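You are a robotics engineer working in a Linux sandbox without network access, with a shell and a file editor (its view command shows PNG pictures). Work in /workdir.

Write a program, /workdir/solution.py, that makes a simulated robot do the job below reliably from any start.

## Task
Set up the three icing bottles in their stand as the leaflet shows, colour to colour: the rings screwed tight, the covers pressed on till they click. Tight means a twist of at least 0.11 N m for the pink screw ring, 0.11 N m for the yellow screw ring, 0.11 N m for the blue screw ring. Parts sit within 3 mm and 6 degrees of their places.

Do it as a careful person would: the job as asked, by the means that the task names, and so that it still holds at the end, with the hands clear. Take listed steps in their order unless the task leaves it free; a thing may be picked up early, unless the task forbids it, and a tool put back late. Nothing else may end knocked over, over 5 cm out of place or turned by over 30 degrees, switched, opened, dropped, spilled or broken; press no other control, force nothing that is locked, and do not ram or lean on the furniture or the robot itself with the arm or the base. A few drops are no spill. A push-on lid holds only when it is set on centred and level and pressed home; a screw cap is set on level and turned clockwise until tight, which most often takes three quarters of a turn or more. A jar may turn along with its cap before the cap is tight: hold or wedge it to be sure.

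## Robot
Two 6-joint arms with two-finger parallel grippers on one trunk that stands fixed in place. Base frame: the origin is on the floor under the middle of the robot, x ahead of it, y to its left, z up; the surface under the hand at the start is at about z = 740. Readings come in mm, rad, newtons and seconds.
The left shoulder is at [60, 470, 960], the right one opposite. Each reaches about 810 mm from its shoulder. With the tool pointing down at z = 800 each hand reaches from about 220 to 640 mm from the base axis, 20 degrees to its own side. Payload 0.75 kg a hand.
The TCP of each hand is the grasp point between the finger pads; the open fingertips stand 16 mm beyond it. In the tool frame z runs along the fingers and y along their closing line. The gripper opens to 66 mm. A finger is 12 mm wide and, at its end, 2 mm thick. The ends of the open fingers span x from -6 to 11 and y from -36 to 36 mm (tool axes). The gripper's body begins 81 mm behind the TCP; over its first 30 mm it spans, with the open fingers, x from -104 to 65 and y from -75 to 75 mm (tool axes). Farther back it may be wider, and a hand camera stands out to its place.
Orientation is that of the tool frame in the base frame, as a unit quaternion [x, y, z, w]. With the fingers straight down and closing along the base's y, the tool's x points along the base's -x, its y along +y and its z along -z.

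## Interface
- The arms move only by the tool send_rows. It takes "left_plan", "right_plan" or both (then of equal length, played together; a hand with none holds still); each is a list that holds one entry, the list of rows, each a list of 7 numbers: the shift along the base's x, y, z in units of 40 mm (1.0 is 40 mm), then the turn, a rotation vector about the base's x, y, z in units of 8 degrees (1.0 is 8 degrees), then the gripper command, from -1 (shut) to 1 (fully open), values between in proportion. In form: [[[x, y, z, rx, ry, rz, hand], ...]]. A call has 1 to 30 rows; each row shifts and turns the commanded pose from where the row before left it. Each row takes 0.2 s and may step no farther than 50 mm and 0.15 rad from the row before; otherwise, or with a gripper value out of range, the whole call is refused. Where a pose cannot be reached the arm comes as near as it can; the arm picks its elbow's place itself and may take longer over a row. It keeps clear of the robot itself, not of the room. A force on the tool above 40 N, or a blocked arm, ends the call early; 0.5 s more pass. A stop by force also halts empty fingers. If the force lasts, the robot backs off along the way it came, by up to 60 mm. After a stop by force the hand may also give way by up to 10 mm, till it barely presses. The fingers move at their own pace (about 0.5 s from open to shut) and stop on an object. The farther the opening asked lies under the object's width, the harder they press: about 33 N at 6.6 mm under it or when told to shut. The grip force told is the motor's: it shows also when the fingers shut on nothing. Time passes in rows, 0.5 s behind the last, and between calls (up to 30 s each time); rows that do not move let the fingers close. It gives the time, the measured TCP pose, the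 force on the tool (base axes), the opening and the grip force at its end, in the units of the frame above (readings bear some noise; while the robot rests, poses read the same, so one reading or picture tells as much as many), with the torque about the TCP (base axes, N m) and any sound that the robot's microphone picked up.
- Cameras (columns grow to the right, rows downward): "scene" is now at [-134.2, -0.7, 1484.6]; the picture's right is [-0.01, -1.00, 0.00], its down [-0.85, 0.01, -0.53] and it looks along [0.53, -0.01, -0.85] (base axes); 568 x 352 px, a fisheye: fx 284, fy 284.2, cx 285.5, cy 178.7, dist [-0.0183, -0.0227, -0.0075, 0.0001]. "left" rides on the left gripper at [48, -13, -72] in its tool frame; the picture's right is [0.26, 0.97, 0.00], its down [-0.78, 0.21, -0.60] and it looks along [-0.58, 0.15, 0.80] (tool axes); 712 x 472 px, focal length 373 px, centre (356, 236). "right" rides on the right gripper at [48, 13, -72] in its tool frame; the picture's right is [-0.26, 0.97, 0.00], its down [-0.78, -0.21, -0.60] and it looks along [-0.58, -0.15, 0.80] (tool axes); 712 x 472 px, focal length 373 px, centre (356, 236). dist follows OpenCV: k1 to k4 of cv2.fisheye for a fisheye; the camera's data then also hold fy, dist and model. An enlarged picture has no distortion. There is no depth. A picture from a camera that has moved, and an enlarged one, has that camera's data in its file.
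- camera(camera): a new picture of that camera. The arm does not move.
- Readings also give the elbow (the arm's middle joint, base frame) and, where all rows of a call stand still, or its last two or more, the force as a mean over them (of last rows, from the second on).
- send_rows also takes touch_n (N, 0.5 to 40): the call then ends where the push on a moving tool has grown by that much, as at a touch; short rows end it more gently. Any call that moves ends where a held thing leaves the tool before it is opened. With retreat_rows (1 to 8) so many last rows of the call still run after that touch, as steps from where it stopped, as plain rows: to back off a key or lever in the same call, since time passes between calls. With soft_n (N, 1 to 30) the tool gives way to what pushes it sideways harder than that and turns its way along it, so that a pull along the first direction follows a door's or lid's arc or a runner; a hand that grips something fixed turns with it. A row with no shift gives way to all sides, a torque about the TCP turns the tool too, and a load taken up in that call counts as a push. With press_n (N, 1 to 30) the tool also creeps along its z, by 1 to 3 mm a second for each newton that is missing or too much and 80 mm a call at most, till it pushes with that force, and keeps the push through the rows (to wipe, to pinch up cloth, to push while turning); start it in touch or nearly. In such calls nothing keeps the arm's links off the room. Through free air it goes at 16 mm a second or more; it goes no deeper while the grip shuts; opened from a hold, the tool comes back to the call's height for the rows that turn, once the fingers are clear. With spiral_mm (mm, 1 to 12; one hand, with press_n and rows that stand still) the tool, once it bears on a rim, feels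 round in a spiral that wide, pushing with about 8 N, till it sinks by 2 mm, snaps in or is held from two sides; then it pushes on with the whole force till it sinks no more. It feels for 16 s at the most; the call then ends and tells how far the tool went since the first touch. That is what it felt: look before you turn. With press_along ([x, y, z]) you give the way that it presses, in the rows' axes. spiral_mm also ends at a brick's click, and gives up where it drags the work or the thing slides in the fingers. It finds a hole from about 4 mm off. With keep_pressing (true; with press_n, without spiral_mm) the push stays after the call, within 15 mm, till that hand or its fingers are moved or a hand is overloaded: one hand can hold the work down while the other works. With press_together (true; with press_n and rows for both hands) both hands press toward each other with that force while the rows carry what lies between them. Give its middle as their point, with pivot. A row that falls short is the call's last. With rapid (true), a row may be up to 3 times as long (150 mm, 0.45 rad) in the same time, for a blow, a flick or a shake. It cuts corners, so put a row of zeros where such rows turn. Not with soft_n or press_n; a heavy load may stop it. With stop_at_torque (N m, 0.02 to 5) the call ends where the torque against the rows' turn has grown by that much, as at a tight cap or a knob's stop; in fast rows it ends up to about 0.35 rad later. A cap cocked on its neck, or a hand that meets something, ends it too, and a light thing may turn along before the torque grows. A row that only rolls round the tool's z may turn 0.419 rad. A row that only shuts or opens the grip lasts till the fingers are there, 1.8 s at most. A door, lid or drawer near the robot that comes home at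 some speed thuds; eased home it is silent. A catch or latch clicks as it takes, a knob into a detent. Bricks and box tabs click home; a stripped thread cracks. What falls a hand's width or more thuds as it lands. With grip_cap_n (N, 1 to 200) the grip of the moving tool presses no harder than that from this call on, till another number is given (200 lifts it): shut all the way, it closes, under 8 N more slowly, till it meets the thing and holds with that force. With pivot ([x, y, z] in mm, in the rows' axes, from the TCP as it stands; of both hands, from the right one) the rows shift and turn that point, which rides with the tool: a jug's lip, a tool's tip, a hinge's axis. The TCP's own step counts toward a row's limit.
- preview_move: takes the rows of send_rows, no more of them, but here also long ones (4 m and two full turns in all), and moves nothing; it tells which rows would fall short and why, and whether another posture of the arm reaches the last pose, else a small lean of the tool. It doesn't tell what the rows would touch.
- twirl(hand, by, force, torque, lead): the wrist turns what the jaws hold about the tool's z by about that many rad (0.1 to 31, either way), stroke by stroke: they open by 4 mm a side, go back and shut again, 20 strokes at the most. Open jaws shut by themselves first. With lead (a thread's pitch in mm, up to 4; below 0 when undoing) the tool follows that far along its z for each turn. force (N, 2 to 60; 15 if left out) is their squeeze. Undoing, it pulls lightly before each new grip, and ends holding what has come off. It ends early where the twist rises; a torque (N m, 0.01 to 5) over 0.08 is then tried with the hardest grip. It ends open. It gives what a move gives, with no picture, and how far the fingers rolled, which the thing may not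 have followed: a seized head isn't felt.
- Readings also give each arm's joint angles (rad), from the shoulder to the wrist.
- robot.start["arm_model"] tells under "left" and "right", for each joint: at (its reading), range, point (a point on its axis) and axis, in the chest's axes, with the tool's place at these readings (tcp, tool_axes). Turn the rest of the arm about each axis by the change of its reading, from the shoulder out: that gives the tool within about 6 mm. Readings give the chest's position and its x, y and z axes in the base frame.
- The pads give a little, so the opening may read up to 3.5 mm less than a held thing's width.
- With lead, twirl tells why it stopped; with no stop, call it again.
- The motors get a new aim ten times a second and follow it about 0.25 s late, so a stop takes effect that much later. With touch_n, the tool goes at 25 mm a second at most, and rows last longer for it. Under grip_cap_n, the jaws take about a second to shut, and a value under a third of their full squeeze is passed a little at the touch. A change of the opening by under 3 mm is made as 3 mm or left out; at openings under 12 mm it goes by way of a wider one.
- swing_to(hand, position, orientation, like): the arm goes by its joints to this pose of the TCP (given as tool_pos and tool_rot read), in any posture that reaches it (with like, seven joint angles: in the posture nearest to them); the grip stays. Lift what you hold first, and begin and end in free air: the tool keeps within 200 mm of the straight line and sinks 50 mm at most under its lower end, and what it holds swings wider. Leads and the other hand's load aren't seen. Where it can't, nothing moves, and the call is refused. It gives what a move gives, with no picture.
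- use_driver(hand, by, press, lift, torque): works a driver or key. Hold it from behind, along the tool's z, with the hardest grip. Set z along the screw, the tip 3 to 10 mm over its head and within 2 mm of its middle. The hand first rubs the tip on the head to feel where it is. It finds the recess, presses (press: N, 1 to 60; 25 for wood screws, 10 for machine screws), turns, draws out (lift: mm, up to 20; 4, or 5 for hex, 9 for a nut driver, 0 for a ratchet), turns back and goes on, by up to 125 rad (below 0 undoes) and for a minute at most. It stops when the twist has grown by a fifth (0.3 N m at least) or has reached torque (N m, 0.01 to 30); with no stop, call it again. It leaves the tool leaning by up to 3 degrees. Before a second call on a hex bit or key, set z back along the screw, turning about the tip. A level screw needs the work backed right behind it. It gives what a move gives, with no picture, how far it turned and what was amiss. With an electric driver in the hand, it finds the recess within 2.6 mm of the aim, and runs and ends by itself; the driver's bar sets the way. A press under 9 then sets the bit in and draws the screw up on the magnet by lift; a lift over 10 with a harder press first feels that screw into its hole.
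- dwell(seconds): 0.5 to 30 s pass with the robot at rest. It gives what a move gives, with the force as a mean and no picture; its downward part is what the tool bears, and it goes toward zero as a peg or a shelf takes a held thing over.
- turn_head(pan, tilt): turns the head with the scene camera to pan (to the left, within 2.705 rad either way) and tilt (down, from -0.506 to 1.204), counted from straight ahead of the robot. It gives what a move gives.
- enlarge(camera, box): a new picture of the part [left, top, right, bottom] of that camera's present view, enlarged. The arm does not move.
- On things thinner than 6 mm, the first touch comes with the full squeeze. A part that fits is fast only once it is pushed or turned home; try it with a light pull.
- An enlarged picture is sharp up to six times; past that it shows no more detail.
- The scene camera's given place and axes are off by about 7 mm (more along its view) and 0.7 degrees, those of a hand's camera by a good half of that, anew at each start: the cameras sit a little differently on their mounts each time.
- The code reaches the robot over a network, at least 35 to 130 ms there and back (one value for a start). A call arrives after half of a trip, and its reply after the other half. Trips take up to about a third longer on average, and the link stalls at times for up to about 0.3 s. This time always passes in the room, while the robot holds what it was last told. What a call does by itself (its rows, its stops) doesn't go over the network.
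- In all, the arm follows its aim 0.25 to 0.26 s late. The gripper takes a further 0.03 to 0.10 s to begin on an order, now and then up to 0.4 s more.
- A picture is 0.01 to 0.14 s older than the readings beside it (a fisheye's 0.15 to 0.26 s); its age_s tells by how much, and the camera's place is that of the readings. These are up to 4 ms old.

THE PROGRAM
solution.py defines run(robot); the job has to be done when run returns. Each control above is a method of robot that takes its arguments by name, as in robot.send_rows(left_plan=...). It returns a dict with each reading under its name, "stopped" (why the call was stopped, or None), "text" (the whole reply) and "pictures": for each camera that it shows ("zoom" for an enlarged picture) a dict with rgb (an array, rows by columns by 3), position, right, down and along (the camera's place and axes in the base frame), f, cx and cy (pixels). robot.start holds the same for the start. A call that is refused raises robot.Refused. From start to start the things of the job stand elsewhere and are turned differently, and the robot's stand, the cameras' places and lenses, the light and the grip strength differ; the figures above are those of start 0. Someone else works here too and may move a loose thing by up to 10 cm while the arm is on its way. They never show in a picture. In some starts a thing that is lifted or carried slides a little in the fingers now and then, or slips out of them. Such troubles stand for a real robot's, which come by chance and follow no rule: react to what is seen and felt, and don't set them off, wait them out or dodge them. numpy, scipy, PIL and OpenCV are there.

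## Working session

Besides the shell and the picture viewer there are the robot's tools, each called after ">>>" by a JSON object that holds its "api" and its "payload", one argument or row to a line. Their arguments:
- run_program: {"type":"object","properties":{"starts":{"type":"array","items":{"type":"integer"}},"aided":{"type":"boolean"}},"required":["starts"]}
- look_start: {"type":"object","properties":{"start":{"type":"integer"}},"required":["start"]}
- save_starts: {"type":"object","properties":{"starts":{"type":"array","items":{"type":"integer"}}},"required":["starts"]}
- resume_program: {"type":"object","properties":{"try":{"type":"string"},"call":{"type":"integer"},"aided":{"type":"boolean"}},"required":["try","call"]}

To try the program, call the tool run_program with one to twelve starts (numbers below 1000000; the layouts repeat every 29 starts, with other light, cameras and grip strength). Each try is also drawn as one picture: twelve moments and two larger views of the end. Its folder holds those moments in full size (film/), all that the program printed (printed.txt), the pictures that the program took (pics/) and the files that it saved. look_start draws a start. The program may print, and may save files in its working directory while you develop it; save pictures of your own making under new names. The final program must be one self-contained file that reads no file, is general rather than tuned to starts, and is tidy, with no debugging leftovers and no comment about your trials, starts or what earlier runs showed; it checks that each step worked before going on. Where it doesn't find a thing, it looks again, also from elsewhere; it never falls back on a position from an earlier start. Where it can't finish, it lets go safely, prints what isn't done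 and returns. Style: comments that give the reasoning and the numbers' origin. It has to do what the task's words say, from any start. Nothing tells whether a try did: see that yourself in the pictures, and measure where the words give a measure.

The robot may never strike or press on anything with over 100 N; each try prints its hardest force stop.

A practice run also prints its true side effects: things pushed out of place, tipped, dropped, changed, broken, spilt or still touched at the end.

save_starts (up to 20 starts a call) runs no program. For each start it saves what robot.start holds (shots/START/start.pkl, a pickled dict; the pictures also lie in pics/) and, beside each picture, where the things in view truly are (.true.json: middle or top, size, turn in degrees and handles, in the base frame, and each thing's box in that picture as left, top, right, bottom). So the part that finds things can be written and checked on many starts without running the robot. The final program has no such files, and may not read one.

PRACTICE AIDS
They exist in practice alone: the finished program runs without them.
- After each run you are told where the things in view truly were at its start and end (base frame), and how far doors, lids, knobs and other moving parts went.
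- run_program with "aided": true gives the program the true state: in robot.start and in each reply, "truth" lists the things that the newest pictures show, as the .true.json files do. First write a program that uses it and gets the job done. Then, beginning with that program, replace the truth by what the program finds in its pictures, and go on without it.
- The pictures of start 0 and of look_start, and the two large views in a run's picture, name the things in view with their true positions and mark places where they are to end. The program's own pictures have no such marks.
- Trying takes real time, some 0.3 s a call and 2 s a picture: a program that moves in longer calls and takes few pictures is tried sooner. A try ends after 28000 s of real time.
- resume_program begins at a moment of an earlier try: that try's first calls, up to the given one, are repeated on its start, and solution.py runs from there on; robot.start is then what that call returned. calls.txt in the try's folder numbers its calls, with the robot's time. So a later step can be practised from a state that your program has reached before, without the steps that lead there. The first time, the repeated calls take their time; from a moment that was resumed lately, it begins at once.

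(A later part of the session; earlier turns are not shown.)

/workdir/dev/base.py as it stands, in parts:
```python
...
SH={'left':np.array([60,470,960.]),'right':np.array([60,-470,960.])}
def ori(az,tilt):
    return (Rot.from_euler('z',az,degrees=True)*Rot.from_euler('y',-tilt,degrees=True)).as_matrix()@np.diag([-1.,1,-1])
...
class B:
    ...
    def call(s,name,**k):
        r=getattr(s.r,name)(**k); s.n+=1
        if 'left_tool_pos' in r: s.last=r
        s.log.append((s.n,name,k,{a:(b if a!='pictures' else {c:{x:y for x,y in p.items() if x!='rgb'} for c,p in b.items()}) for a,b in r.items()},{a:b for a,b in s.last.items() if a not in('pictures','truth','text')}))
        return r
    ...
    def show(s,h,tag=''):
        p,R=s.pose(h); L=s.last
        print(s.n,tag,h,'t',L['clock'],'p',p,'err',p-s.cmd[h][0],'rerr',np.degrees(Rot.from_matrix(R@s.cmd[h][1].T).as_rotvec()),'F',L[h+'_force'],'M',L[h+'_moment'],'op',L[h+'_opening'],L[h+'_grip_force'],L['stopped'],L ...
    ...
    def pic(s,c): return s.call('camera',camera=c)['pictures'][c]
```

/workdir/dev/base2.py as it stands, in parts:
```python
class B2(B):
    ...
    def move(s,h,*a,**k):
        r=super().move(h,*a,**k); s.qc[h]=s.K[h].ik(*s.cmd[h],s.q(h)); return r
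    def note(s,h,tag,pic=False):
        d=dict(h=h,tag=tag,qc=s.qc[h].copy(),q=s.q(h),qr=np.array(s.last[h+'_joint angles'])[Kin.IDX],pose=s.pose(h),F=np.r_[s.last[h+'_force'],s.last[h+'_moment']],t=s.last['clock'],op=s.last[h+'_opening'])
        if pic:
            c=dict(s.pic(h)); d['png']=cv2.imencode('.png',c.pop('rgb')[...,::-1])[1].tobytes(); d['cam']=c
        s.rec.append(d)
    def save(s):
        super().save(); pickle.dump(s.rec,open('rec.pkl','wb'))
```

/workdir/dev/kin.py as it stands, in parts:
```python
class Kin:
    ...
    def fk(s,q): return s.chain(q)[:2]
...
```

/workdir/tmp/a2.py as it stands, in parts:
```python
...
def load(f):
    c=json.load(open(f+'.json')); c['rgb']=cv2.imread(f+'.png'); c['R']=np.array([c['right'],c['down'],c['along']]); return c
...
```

>>> {"api": "run_program", "payload": {
  "starts": [5],
  "aided": true
}}

```text
start 5: the program ran to its end; ended at 74 s after 84 calls; force stops 0; side effects: none; picture: runs/007_start5/film.png
truly, at the start (base frame, mm): bottle stand middle [501.0, 119.0, 760.0], turned -88.0 degrees; pink icing bottle middle [633.0, 426.0, 795.0], turned -81.0 degrees; silver nozzle middle [473.0, -243.0, 771.0], turned -90.0 degrees; yellow icing bottle middle [643.0, 357.0, 795.0], turned -81.0 degrees; gold nozzle middle [473.0, -103.0, 771.0], turned -90.0 degrees; blue icing bottle middle [622.0, 495.0, 795.0], turned -81.0 degrees; black nozzle middle [473.0, -173.0, 771.0], turned -90.0 degrees; pink screw ring middle [548.0, -103.0, 767.0], turned 90.0 degrees; pink nozzle cover middle [623.0, -173.0, 772.0], turned 90.0 degrees; yellow screw ring middle [548.0, -173.0, 767.0], turned 90.0 degrees; yellow nozzle cover middle [623.0, -243.0, 772.0], turned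 90.0 degrees; blue screw ring middle [548.0, -243.0, 767.0], turned 90.0 degrees; blue nozzle cover middle [623.0, -103.0, 772.0], turned 90.0 degrees; nozzle board middle [548.0, -173.0, 747.0], turned -90.0 degrees; teal t-shirt middle [629.0, -505.0, 775.0], its own corners (two of the hem, then the upper outer ends) [[710.0, -510.0, 742.0], [634.0, -528.0, 741.0], [613.0, -407.0, 741.0], [690.0, -578.0, 743.0]], the middle of its top edge [537.0, -453.0, 742.0], 17% lying open
truly, at the end (base frame, mm): bottle stand middle [501.0, 119.0, 760.0], turned -88.0 degrees; pink icing bottle middle [633.0, 426.0, 795.0], turned -81.0 degrees; silver nozzle middle [473.0, -243.0, 771.0], turned -90.0 degrees; yellow icing bottle middle [643.0, 357.0, 795.0], turned -81.0 degrees; gold nozzle middle [473.0, -103.0, 771.0], turned -90.0 degrees; white coupler middle [530.0, 340.0, 759.0], turned -81.0 degrees; black nozzle middle [473.0, -173.0, 771.0], turned -90.0 degrees; pink screw ring middle [548.0, -103.0, 767.0], turned 90.0 degrees; pink nozzle cover middle [623.0, -173.0, 772.0], turned 90.0 degrees; yellow screw ring middle [548.0, -173.0, 767.0], turned 90.0 degrees; yellow nozzle cover middle [623.0, -243.0, 772.0], turned 90.0 degrees; blue screw ring middle [548.0, -243.0, 767.0], turned 90.0 degrees; blue nozzle cover middle [623.0, -103.0, 772.0], turned 90.0 degrees; bottle board middle [578.0, 418.0, 747.0], turned -81.0 degrees; nozzle board middle [548.0, -173.0, 747.0], turned -90.0 degrees; red tea towel middle [567.0, 646.0, 763.0], its own corners [[450.0, 716.0, 775.0], [475.0, 564.0, 793.0], [669.0, 574.0, 779.0], [686.0, 711.0, 756.0]], 21% lying open
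4  right t 7.4 p [ 422.  -263.3  827.1] err [-1.49  0.05  5.49] rerr [ 0.58 -0.26  0.25] F [1.3, 0.9, 2.2] M [-0.07, 0.1, 0.05] op 66.0 0.0 None 
9  right t 11.1 p [ 425.4 -199.6  826.6] err [-0.49 -1.18  4.99] rerr [ 0.29 -0.12  0.2 ] F [0.6, 0.6, 2.4] M [-0.05, 0.12, -0.01] op 66.0 0.0 None 
14  right t 14.9 p [ 428.3 -135.   826.4] err [-0.51 -1.8   4.79] rerr [ 0.61 -0.18 -0.03] F [1.7, 0.3, 1.2] M [-0.08, 0.15, -0.01] op 66.0 0.0 None 
19  right t 19.2 p [ 492.5 -261.8  817.1] err [-0.88 -0.17  4.31] rerr [ 0.49 -0.3   0.3 ] F [1.1, 0.9, 2.4] M [-0.1, 0.11, 0.06] op 66.0 0.0 None 
24  right t 23.6 p [ 568.2 -197.6  820.2] err [-1.23 -3.14  2.41] rerr [ 0.47 -0.22 -0.01] F [1.4, 0.3, 2.1] M [-0.08, 0.11, 0.0] op 66.0 0.1 None 
29  right t 27.9 p [ 518.1 -185.   846.9] err [-0.2  -2.79  2.3 ] rerr [ 0.61 -0.07 -0.26] F [1.0, -0.2, 2.6] M [-0.06, 0.12, 0.02] op 66.0 0.1 None 
34  right t 32.0 p [ 441.6 -250.4  852.8] err [-1.4   0.77  4.2 ] rerr [ 0.64 -0.19  0.07] F [0.6, 0.5, 2.2] M [-0.05, 0.13, -0.01] op 66.0 0.1 None 
39  left t 37.0 p [468.3 408.4 825.5] err [-0.8  -0.48  9.3 ] rerr [-0.75 -0.15 -0.62] F [1.8, -0.7, 2.3] M [0.04, 0.12, 0.0] op 66.0 0.2 None 
44  left t 41.2 p [492.3 405.7 839.8] err [-0.54 -0.27  9.  ] rerr [-1.04 -0.17 -0.22] F [0.0, -1.4, 1.4] M [0.05, 0.1, 0.01] op 66.0 0.1 None 
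49  left t 45.3 p [571.  426.7 870.7] err [-0.55 -0.6   8.09] rerr [-0.87 -0.16 -0.76] F [2.2, -0.7, 1.6] M [0.01, 0.13, -0.01] op 66.0 0.1 None 
54  left t 49.1 p [594.3 426.1 889.5] err [-3.28  2.    2.93] rerr [-1.09  0.37 -0.09] F [-8.7, -0.2, -0.8] M [-0.06, -0.12, -0.01] op 66.0 0.2 None 
59  left t 53.9 p [472.4 208.  856.7] err [-0.33  1.57  7.9 ] rerr [-1.2  -0.04 -0.02] F [1.7, -0.9, 2.8] M [0.05, 0.08, -0.01] op 66.0 0.0 None 
65  right t 61.9 p [ 330.5  -62.2 1000.4] err [ 0.5 -2.2  0.4] rerr [ 0.11 -0.34 -0.11] F [-3.9, -6.4, -1.7] M [0.14, -0.05, -0.02] op 66.0 0.0 None 
70  right t 66.5 p [ 329.2  -60.4 1000.6] err [-0.8 -0.4  0.6] rerr [0.24 0.89 0.  ] F [-3.2, -6.0, -1.9] M [0.08, -0.02, -0.02] op 66.0 0.1 None 
75  right t 71.1 p [330.2 -61.2 996.1] err [ 0.2 -1.2 -3.9] rerr [-0.69 -0.11  0.  ] F [-2.3, -2.0, -1.6] M [0.11, -0.08, 0.03] op 0.0 22.6 None 
80  right t 73.2 p [330.1 -60.9 996.4] err [ 0.1 -0.9 -3.6] rerr [-0.69 -0.34 -0.11] F [-2.1, -4.0, -1.9] M [0.08, -0.02, 0.01] op 33.0 0.1 None
```

```bash
cd /workdir; cat > tmp/a5.py <<'E'
import pickle,cv2,numpy as np,sys
ims=[]
for n in sys.argv[3:]:
    c,z,l=pickle.load(open(sys.argv[1]+'/'+n+'.pkl','rb')); im=z['rgb'][::-1,::-1,::-1] if 'grip' not in n else z['rgb'][...,::-1]
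    w=im.shape[1]; im=im[:,(w-im.shape[0])//2:(w+im.shape[0])//2]
    im=np.clip(im*1.2,0,255).astype(np.uint8); im=cv2.resize(im,(400,400),interpolation=cv2.INTER_AREA); ims.append(im)
c=int(sys.argv[2])
while len(ims)%c: ims.append(ims[0]*0)
cv2.imwrite('tmp/m.png',np.vstack([np.hstack(ims[i:i+c]) for i in range(0,len(ims),c)]))
E
python3 tmp/a5.py runs/007_start5 4 silver black gold silver2 ring ring2 cover pocket coupler coupler2 neck neck2 grip0 grip1 grip2 tips2
```

```text
(no output)
```

View /workdir/tmp/m.png

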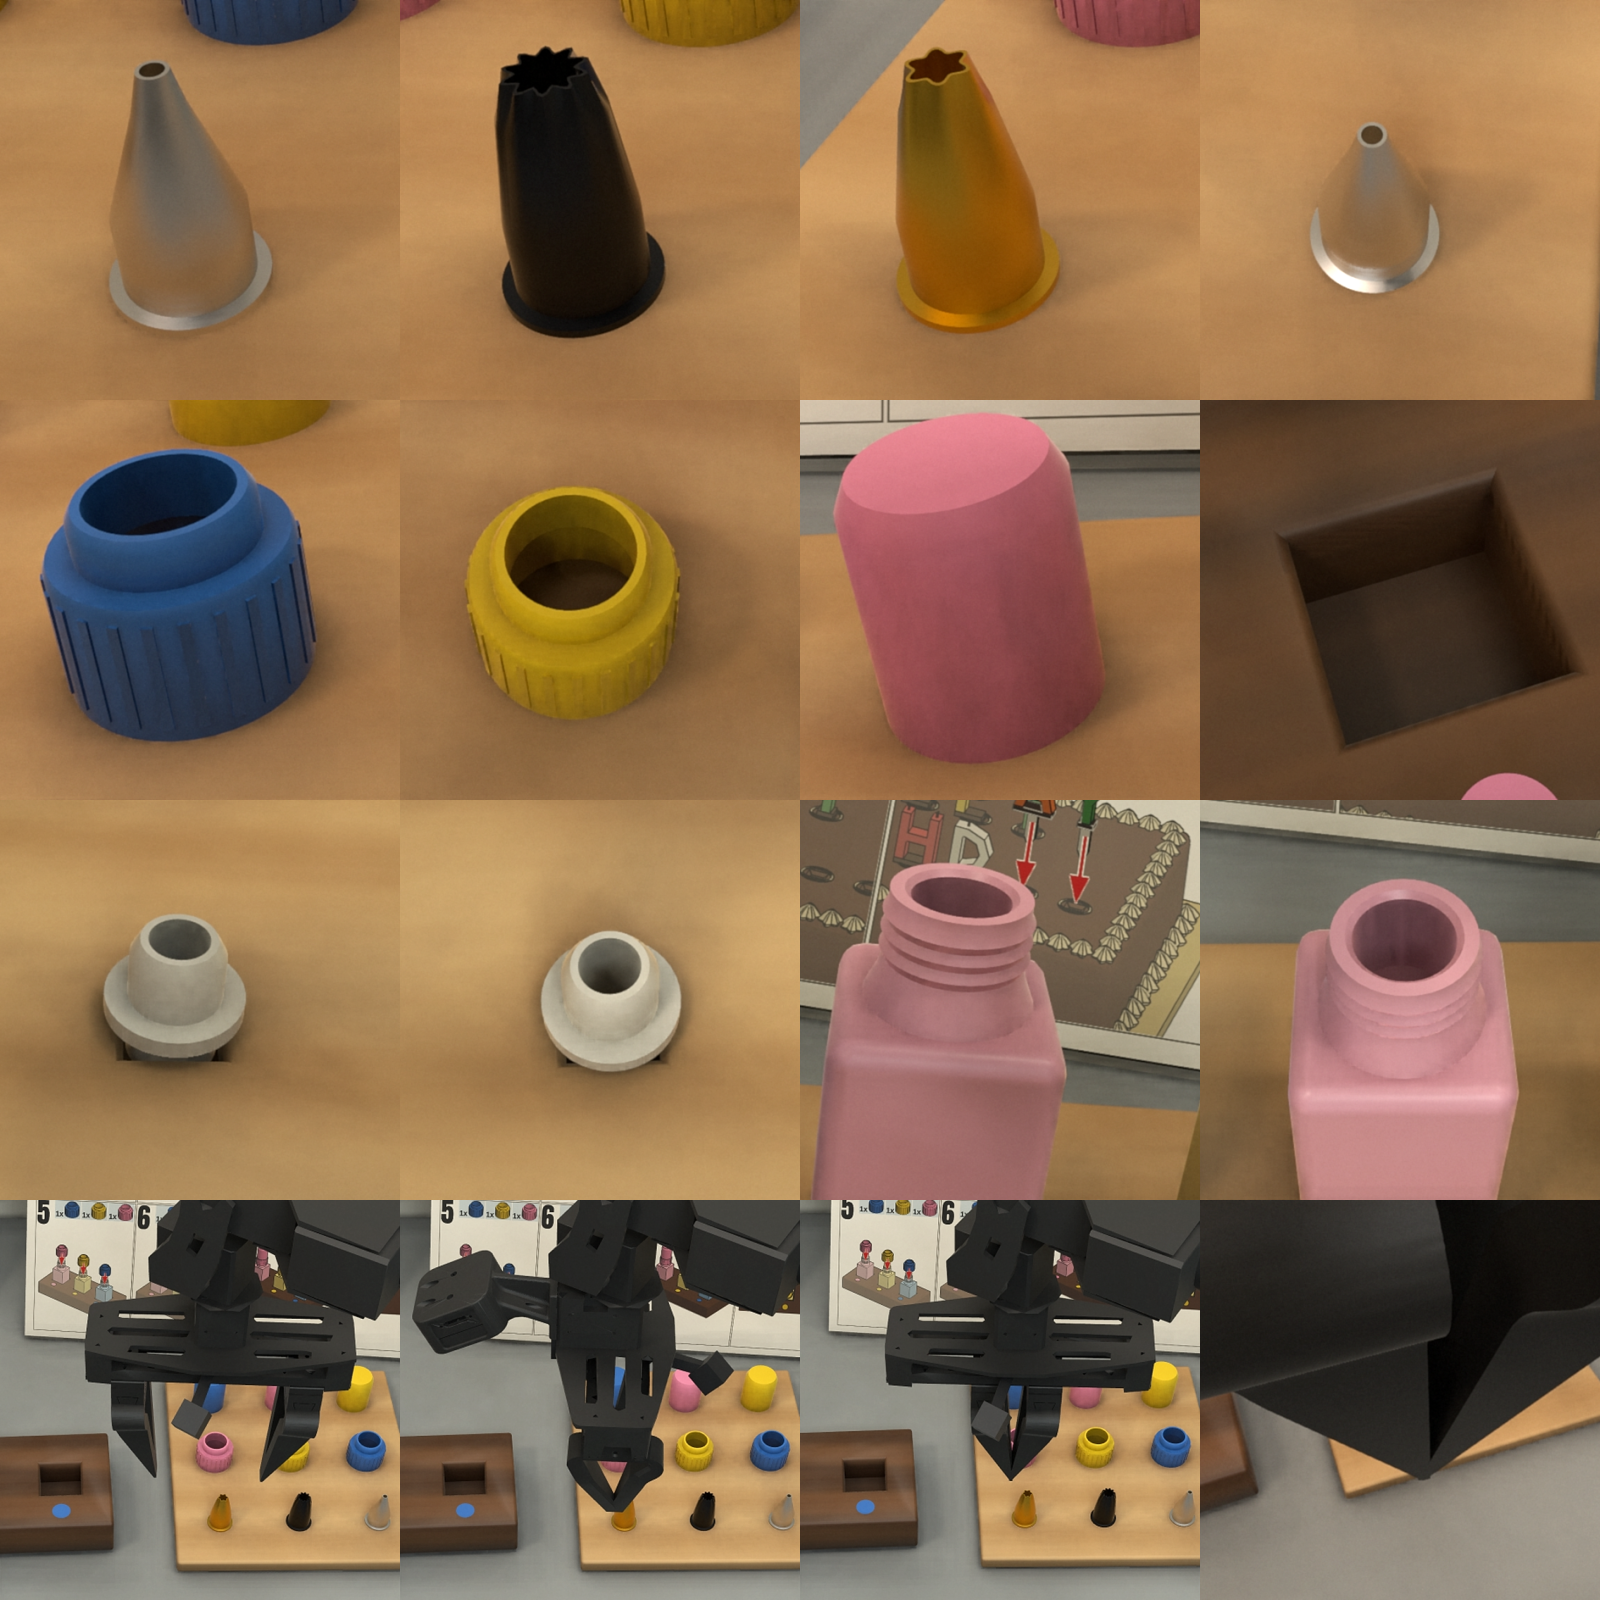

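```bash
cd /workdir; cat > dev/e5.py <<'E'
def run(robot):
    b=B2(robot); h='left'
    b.move('right',[350,-350,950],ori(20,0))
    b.move(h,[590,125,850],ori(-30,18),g=-1); b.show(h)
    b.move(h,[590,125,775],step=15,touch_n=8); b.show(h)
    for x in range(570,400,-20):
        b.move(h,[x,125,778],ori(-30,18*(x-410)/160),step=5); b.show(h)
    b.move(h,[430,125,778]); b.show(h)
    b.move(h,[430,125,880]); b.show(h)
    b.move(h,[300,330,950],ori(-20,0),g=1)
    b.call('turn_head',pan=0,tilt=0.9)
    b.pic('scene')
    b.call('enlarge',camera='scene',box=[200,130,370,300])
    for i,g in enumerate((1,.6,.2,-.1,-.4,-.7)):
        for h in SH:
            b.move(h,[330,120 if h=='left' else -220,850],ori(90 if h=='right' else 20,0),g=g,hold=4); b.note(h,'finger',True)
    b.save()
E
cat dev/base.py dev/kin.py dev/base2.py dev/e5.py | sed "s/\[330,120 if h=='left' else -220,850\],ori(90 if h=='right' else 20,0)/[330,280 if h=='left' else -250,860],ori(0,0)/" > solution.py
```

```text
(no output)
```

>>> {"api": "run_program", "payload": {
  "starts": [5],
  "aided": true
}}

```text
start 5: the program ran to its end; ended at 49 s after 42 calls; force stops 0; side effects: none; picture: runs/008_start5/film.png
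truly, at the start (base frame, mm): bottle stand middle [501.0, 119.0, 760.0], turned -88.0 degrees; pink icing bottle middle [633.0, 426.0, 795.0], turned -81.0 degrees; silver nozzle middle [473.0, -243.0, 771.0], turned -90.0 degrees; yellow icing bottle middle [643.0, 357.0, 795.0], turned -81.0 degrees; gold nozzle middle [473.0, -103.0, 771.0], turned -90.0 degrees; blue icing bottle middle [622.0, 495.0, 795.0], turned -81.0 degrees; black nozzle middle [473.0, -173.0, 771.0], turned -90.0 degrees; pink screw ring middle [548.0, -103.0, 767.0], turned 90.0 degrees; pink nozzle cover middle [623.0, -173.0, 772.0], turned 90.0 degrees; yellow screw ring middle [548.0, -173.0, 767.0], turned 90.0 degrees; yellow nozzle cover middle [623.0, -243.0, 772.0], turned 90.0 degrees; blue screw ring middle [548.0, -243.0, 767.0], turned 90.0 degrees; blue nozzle cover middle [623.0, -103.0, 772.0], turned 90.0 degrees; nozzle board middle [548.0, -173.0, 747.0], turned -90.0 degrees; teal t-shirt middle [629.0, -505.0, 775.0], its own corners (two of the hem, then the upper outer ends) [[710.0, -510.0, 742.0], [634.0, -528.0, 741.0], [613.0, -407.0, 741.0], [690.0, -578.0, 743.0]], the middle of its top edge [537.0, -453.0, 742.0], 17% lying open
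truly, at the end (base frame, mm): bottle stand middle [353.0, 113.0, 760.0], turned -76.0 degrees; pink icing bottle middle [633.0, 426.0, 795.0], turned -81.0 degrees; silver nozzle middle [473.0, -243.0, 771.0], turned -90.0 degrees; yellow icing bottle middle [643.0, 357.0, 795.0], turned -81.0 degrees; gold nozzle middle [473.0, -103.0, 771.0], turned -90.0 degrees; blue icing bottle middle [622.0, 495.0, 795.0], turned -81.0 degrees; white coupler middle [530.0, 340.0, 759.0], turned -81.0 degrees; black nozzle middle [473.0, -173.0, 771.0], turned -90.0 degrees; pink screw ring middle [548.0, -103.0, 767.0], turned 90.0 degrees; pink nozzle cover middle [623.0, -173.0, 772.0], turned 90.0 degrees; yellow screw ring middle [548.0, -173.0, 767.0], turned 90.0 degrees; yellow nozzle cover middle [623.0, -243.0, 772.0], turned 90.0 degrees; blue screw ring middle [548.0, -243.0, 767.0], turned 90.0 degrees; blue nozzle cover middle [623.0, -103.0, 772.0], turned 90.0 degrees; nozzle board middle [548.0, -173.0, 747.0], turned -90.0 degrees; bottle board middle [578.0, 418.0, 747.0], turned -81.0 degrees
2  left t 4.0 p [583.1 126.6 849.7] err [-6.9  1.6 -0.3] rerr [-0.19  1.25 -0.14] F [-8.6, 5.0, 0.5] M [0.08, 0.08, -0.01] op 0.0 23.0 None 
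3  left t 7.7 p [587.4 124.8 780.6] err [-2.6 -0.2  5.6] rerr [-0.76  0.33 -0.29] F [0.8, -1.4, 2.3] M [0.11, 0.12, -0.02] op 0.0 22.8 None 
4  left t 9.3 p [573.1 133.4 770.8] err [ 3.1  8.4 -7.2] rerr [-0.43  0.75  0.57] F [14.2, -4.7, 1.4] M [0.03, 0.24, 0.01] op 0.0 22.9 None 
5  left t 10.7 p [556.4 136.1 773.3] err [ 6.4 11.1 -4.7] rerr [-0.53  0.2   0.33] F [12.8, -2.9, 3.7] M [-0.03, 0.16, 0.0] op 0.0 22.7 None 
6  left t 12.0 p [538.7 136.3 774.8] err [ 8.7 11.3 -3.2] rerr [-0.47 -0.26  0.8 ] F [13.7, -2.8, 2.0] M [-0.08, -0.01, 0.0] op 0.0 23.1 None 
7  left t 13.4 p [518.5 136.3 775.9] err [ 8.5 11.3 -2.1] rerr [-0.56 -0.22  0.74] F [14.2, -3.1, 3.8] M [0.01, 0.13, 0.02] op 0.0 22.3 None 
8  left t 14.9 p [499.7 136.  776.6] err [ 9.7 11.  -1.4] rerr [-0.71 -0.42  0.56] F [13.1, -1.4, 2.4] M [-0.12, 0.04, -0.05] op 0.0 22.8 None 
9  left t 16.3 p [480.2 135.4 777. ] err [10.2 10.4 -1. ] rerr [-0.58 -0.32  0.74] F [12.6, -3.3, 2.7] M [-0.03, 0.0, 0.02] op 0.0 23.1 None 
10  left t 17.7 p [459.3 134.6 777.3] err [ 9.3  9.6 -0.7] rerr [-0.43 -0.24  0.78] F [11.0, -3.0, 4.0] M [-0.13, -0.13, 0.01] op 0.0 22.8 None 
11  left t 19.1 p [441.7 134.7 777.9] err [11.7  9.7 -0.1] rerr [-0.55 -0.69  0.78] F [11.3, -3.3, 1.6] M [-0.13, 0.02, 0.03] op 0.0 22.6 None 
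12  left t 20.5 p [419.8 134.6 777.6] err [ 9.8  9.6 -0.4] rerr [-0.37 -0.49  0.68] F [12.5, -1.8, 2.9] M [0.02, 0.03, -0.01] op 0.0 22.6 None 
13  left t 21.3 p [424.7 127.7 781.4] err [-5.3  2.7  3.4] rerr [-0.52  0.26  0.09] F [-5.7, 5.3, 0.8] M [-0.1, -0.11, -0.02] op 0.0 22.5 None 
14  left t 22.6 p [424.3 128.6 862.4] err [ -5.7   3.6 -17.6] rerr [ 0.75  1.93 -0.13] F [-0.5, 0.2, -2.6] M [-0.07, -0.12, 0.0] op 0.0 22.0 None
```

```bash
cd /workdir; cat > tmp/a6.py <<'E'
exec(open('dev/base.py').read()); exec(open('dev/kin.py').read())
D='runs/005_start5'
st=pickle.load(open(D+'/start.pkl','rb')); rec=pickle.load(open(D+'/sfm.pkl','rb'))
rec=pickle.load(open(D+'/rec.pkl','rb'))
K={h:Kin(st,h) for h in SH}
h='right'
rr=[r for r in rec if r['h']==h and r['tag'] in('0','ramp')]; q0=rr[0]['qc']
for r in rr[:62:1]:
    p,R=K[h].fk(r['qr'])
    print(int(round((r['qc']-q0)[0]*1000)),np.round((r['qc']-r['qr'])*1000).astype(int),np.round((r['q']-r['qr'])*1000,1),np.round(p-r['pose'][0],1),round(r['t'],1))
E
python3 tmp/a6.py; python3 - <<'E'
import pickle,cv2,numpy as np
rec=pickle.load(open('/workdir/runs/008_start5/rec.pkl','rb'))
ims=[cv2.imdecode(np.frombuffer(r['png'],np.uint8),1) for r in rec if r['h']=='right']
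print([r['op'] for r in rec])
ims=[cv2.resize((255*(i/255.)**.55).astype(np.uint8),None,fx=.7,fy=.7,interpolation=cv2.INTER_AREA) for i in ims]
cv2.imwrite('/workdir/tmp/m.png',np.vstack([np.hstack(ims[:3]),np.hstack(ims[3:])]))
E
```

```text
0 [  5  16 -26  -3  10   1] [ 0.1 -0.5  2.2  1.4 -0.2  0. ] [0.6 0.2 0.4] 5.2
0 [  5  16 -26  -3  10   1] [0.3 0.4 0.4 1.4 0.8 0.3] [ 0.5 -0.1  0.3] 6.1
4 [  4  12 -22   1  14   5] [-0.1  0.4 -0.1  0.2 -0.4  0.9] [-0.1 -0.1  0.2] 7.0
8 [  5   8 -18   1  14   6] [ 1.   0.5 -0.2 -1.3 -1.1 -0.8] [ 0.  -0.4  0.2] 7.8
12 [  2   4 -12   3  13   6] [-0.3  0.5  1.5  0.4 -1.  -0.3] [0.1 0.3 0.7] 8.6
16 [  2   0 -10   4  14  -2] [ 0.3  1.3  0.2 -0.5  0.4 -0.1] [0.2 0.1 0.7] 9.4
20 [  1  -4 -13   6  16  -3] [ 1.5  0.5  0.1 -0.8  1.1  0.5] [ 0.6 -0.1  0.3] 10.2
24 [  1  -8 -11   3  15  -1] [-0.8  1.2 -1.1  0.2  1.5 -0.5] [-0.2  0.3  0.3] 11.0
28 [  4 -12  -9   0  15   1] [-0.5 -0.6  2.   1.7 -1.8 -2.2] [0.2 0.1 0.3] 11.9
32 [  2 -16 -17   2  17   4] [-0.   0.6 -1.3 -0.6 -1.   1.3] [-0.4 -0.4 -0.1] 12.8
36 [  5 -20 -15   3  16   6] [ 1.5 -0.4  1.3 -0.1 -2.   0.7] [ 0.5 -0.5  0.2] 13.6
40 [  2 -21 -16   7  18   5] [-0.1  0.6 -1.9  1.   0.3  0.8] [-0.2 -0.5 -0.2] 14.4
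44 [  2 -25 -12   6  10  -3] [ 0.  -0.6 -0.8  0.8  0.3 -0.8] [-0.  -0.3 -0.5] 15.2
48 [  4 -25 -10   3  12   1] [ 0.3 -1.5  1.8  0.2 -3.5 -0.7] [-0.  -0.3 -0.2] 16.0
44 [  0 -21 -14  -1   7  -3] [ 0.1 -0.5 -0.1  1.1  0.7 -1. ] [ 0.2 -0.1 -0.3] 16.8
40 [ -2 -17 -18  -2   8   1] [-0.7 -0.5 -0.9  0.2 -0.9 -0.5] [-0.5 -0.2 -0.5] 17.8
36 [ -1 -11 -20  -4   4   3] [-1.2  0.3  1.3  2.3 -2.5  0. ] [-0.2  0.   0.5] 18.6
32 [ -3  -7 -22   2   9   0] [-0.2  0.8  0.4 -0.   0.2 -0.3] [0.1 0.3 0.5] 19.4
28 [ -3  -3 -17  -2   5  -4] [-0.1 -0.3  1.2 -0.2 -0.5 -1.6] [0.1 0.2 0.2] 20.2
24 [ -2   1 -16  -2   1  -4] [ 1.2  0.5  0.7 -0.2 -0.5  0.1] [ 0.5 -0.2  0.5] 21.0
20 [ -3   5 -18  -3   2  -7] [-0.7  1.1 -0.7 -0.6 -0.3 -2.8] [-0.5  0.2  0.4] 21.9
16 [ -3   9 -19  -3   7   0] [ 0.4  1.1 -0.5 -0.8 -0.4  0.4] [-0.1 -0.1  0.4] 22.7
12 [ -2  13 -21  -5   4   3] [-0.9  0.7  0.4  1.5 -0.6 -0.9] [-0.1  0.1  0.5] 23.5
8 [ -4  11 -18  -1   0  -1] [-0.7 -0.9  0.8  1.1 -2.5 -1.9] [-0.3 -0.2 -0.2] 24.2
4 [ -1  12 -20  -5   5   2] [-0.1  1.  -1.9  0.3  2.  -1.1] [-0.1 -0.1 -0. ] 25.0
0 [ -2  14 -21   0   6   0] [ 0.1  0.3 -0.6  1.5  0.3 -1.2] [ 0.2 -0.3  0. ] 25.9
-4 [ -2  15 -25  -4  11  -1] [ 0.3 -0.7 -0.   1.3 -0.4 -2. ] [ 0.2 -0.4 -0.4] 26.8
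-8 [ -1  15 -24  -8   9   0] [-0.7  0.9 -0.   1.4  0.9 -2.9] [0.1 0.2 0.5] 27.6
-12 [ -1  14 -22  -5   7  -2] [ 0.9  0.1 -0.2  0.1  0.6 -0.6] [ 0.4 -0.2 -0. ] 28.4
-16 [  0   9 -16  -9   3  -1] [ 0.4 -0.6  0.2 -1.1  0.2 -0.6] [ 0.   0.  -0.3] 29.2
-20 [ -2  13 -20  -6   2   4] [-0.3 -0.1  0.5 -1.1 -0.4 -0.1] [-0.2  0.3  0.1] 30.0
-24 [ -3  12 -19  -1   0   2] [-0.8  0.4 -1.4  0.3  2.9 -1.5] [-0.2  0.4 -0.2] 30.8
-28 [  0  13 -21  -5   1   5] [-0.1  0.5 -0.9  0.4 -1.1  1.3] [-0.3 -0.3  0. ] 31.6
-32 [ -1  13 -20  -6   4   4] [-1.2  1.2 -0.8 -0.   1.1 -0.6] [-0.4  0.5  0.4] 32.5
-36 [ -1  12 -18  -6   2   0] [-0.4 -0.9  1.3  0.5 -1.  -0.5] [ 0.   0.1 -0.1] 33.2
-40 [ -3  14 -21  -3   3  -2] [-0.2  0.9 -2.1 -0.7 -0.   0.7] [-0.5 -0.3 -0.2] 34.0
-44 [ -2  13 -20   0   4  -4] [ 0.2  0.6 -0.7  1.1 -0.3  1.9] [ 0.1 -0.3  0.1] 34.8
-48 [ -3  12 -18  -4   0  -5] [-0.4 -0.4  1.2  0.1 -1.9  1.7] [-0.2  0.1  0.1] 35.6
-44 [  1   8 -13   0   6  -1] [-0.5  0.7  0.6  0.1  0.6  1.6] [0.1 0.4 0.5] 36.5
-40 [  4   4 -16   2  12   2] [ 0.   0.7  0.4  0.3 -0.9  1.6] [ 0.1 -0.   0.5] 37.3
-36 [  2   0 -13   4  16   0] [-0.8  0.   1.7  1.1 -1.7 -2.2] [-0.   0.3  0.5] 38.1
-32 [ 6 -4 -9 -4 14  6] [ 0.1  1.7 -0.3 -0.3  0.6  1.1] [0.1 0.2 0.8] 38.9
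-28 [  5  -8 -12   0  17   7] [ 0.2  1.6 -1.2 -0.6  0.9  1. ] [-0.  -0.   0.5] 39.7
-24 [  4 -12 -17   0  19   5] [ 0.3  0.1  2.  -0.7 -2.1 -0.7] [0.2 0.1 0.6] 40.5
-20 [  5 -16 -16   1  21   9] [ 0.7  1.3  0.3 -0.8  1.2 -0.9] [0.4 0.2 0.7] 41.4
-16 [  5 -20 -14   0  15   3] [-0.4 -1.3  3.5  2.  -4.1 -0.6] [ 0.2 -0.   0.3] 42.2
-12 [  4 -24 -15   2  19   2] [ 1.2 -0.2  0.5  0.   0.  -0.9] [ 0.6 -0.3  0. ] 43.0
-8 [  4 -27 -11   1  16   4] [ 0.5 -0.6  2.3 -0.1 -0.7 -1.5] [0.5 0.2 0.3] 43.8
-4 [  3 -27  -9   1  15   4] [ 0.1  0.7  0.2 -1.6  0.5  0.1] [-0.   0.3  0.4] 44.6
0 [  2 -26 -10   3  15   5] [-0.1  0.3 -1.2 -1.1  1.6 -0.9] [-0.2  0.1 -0.2] 45.4
4 [  2 -25 -13   4  19  -3] [ 0.5 -2.   1.2 -0.9 -0.  -1.2] [ 0.2  0.1 -0.7] 46.3
8 [  3 -27  -9   3   7   1] [-0.2  0.1  1.8  0.5 -1.3 -1.1] [0.2 0.2 0.5] 47.1
12 [  2 -27  -7   7  11  -1] [ 0.4 -0.1  0.4 -0.5  0.6  0.8] [0.2 0.1 0. ] 47.9
16 [  4 -24 -12   0  15   3] [-0.7  1.   0.2  0.4 -0.5 -0. ] [-0.2  0.2  0.5] 48.6
20 [  3 -23 -13   3  16   2] [ 0.5  1.8 -1.2 -0.8 -0.1  1.3] [-0.1 -0.3  0.5] 49.4
24 [  1 -22 -13   5  18   1] [ 0.4  1.4 -1.  -1.3  0.5  1.7] [-0.1 -0.   0.4] 50.2
28 [  2 -26  -9   5  12   5] [-0.9 -0.3  0.2  0.6  1.9  1. ] [ 0.   0.5 -0.1] 51.1
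32 [  4 -23 -12   1  14   5] [ 0.1 -1.   1.3  2.1 -2.1 -0.8] [ 0.3 -0.4 -0.1] 51.9
36 [  1 -22 -13   5  18   4] [ 0.5  0.8 -0.3 -0.9 -0.2  2.6] [ 0.  -0.1  0.3] 52.7
40 [  3 -26 -11   3  11   0] [-0.1 -1.   0.4 -0.7 -1.3 -0. ] [-0.3 -0.1 -0.4] 53.5
44 [  2 -23 -12   7  14  -3] [ 0.3  0.1 -1.4 -0.4  0.2 -1.7] [-0.2 -0.3 -0.3] 54.3
48 [  4 -25 -10  -1  11   1] [-0.4 -0.6 -0.5 -1.3  0.   0.4] [-0.5  0.1 -0.4] 55.1
[66.0, 66.0, 53.0, 53.0, 40.0, 40.0, 29.9, 29.9, 20.0, 20.0, 9.9, 9.9]
```

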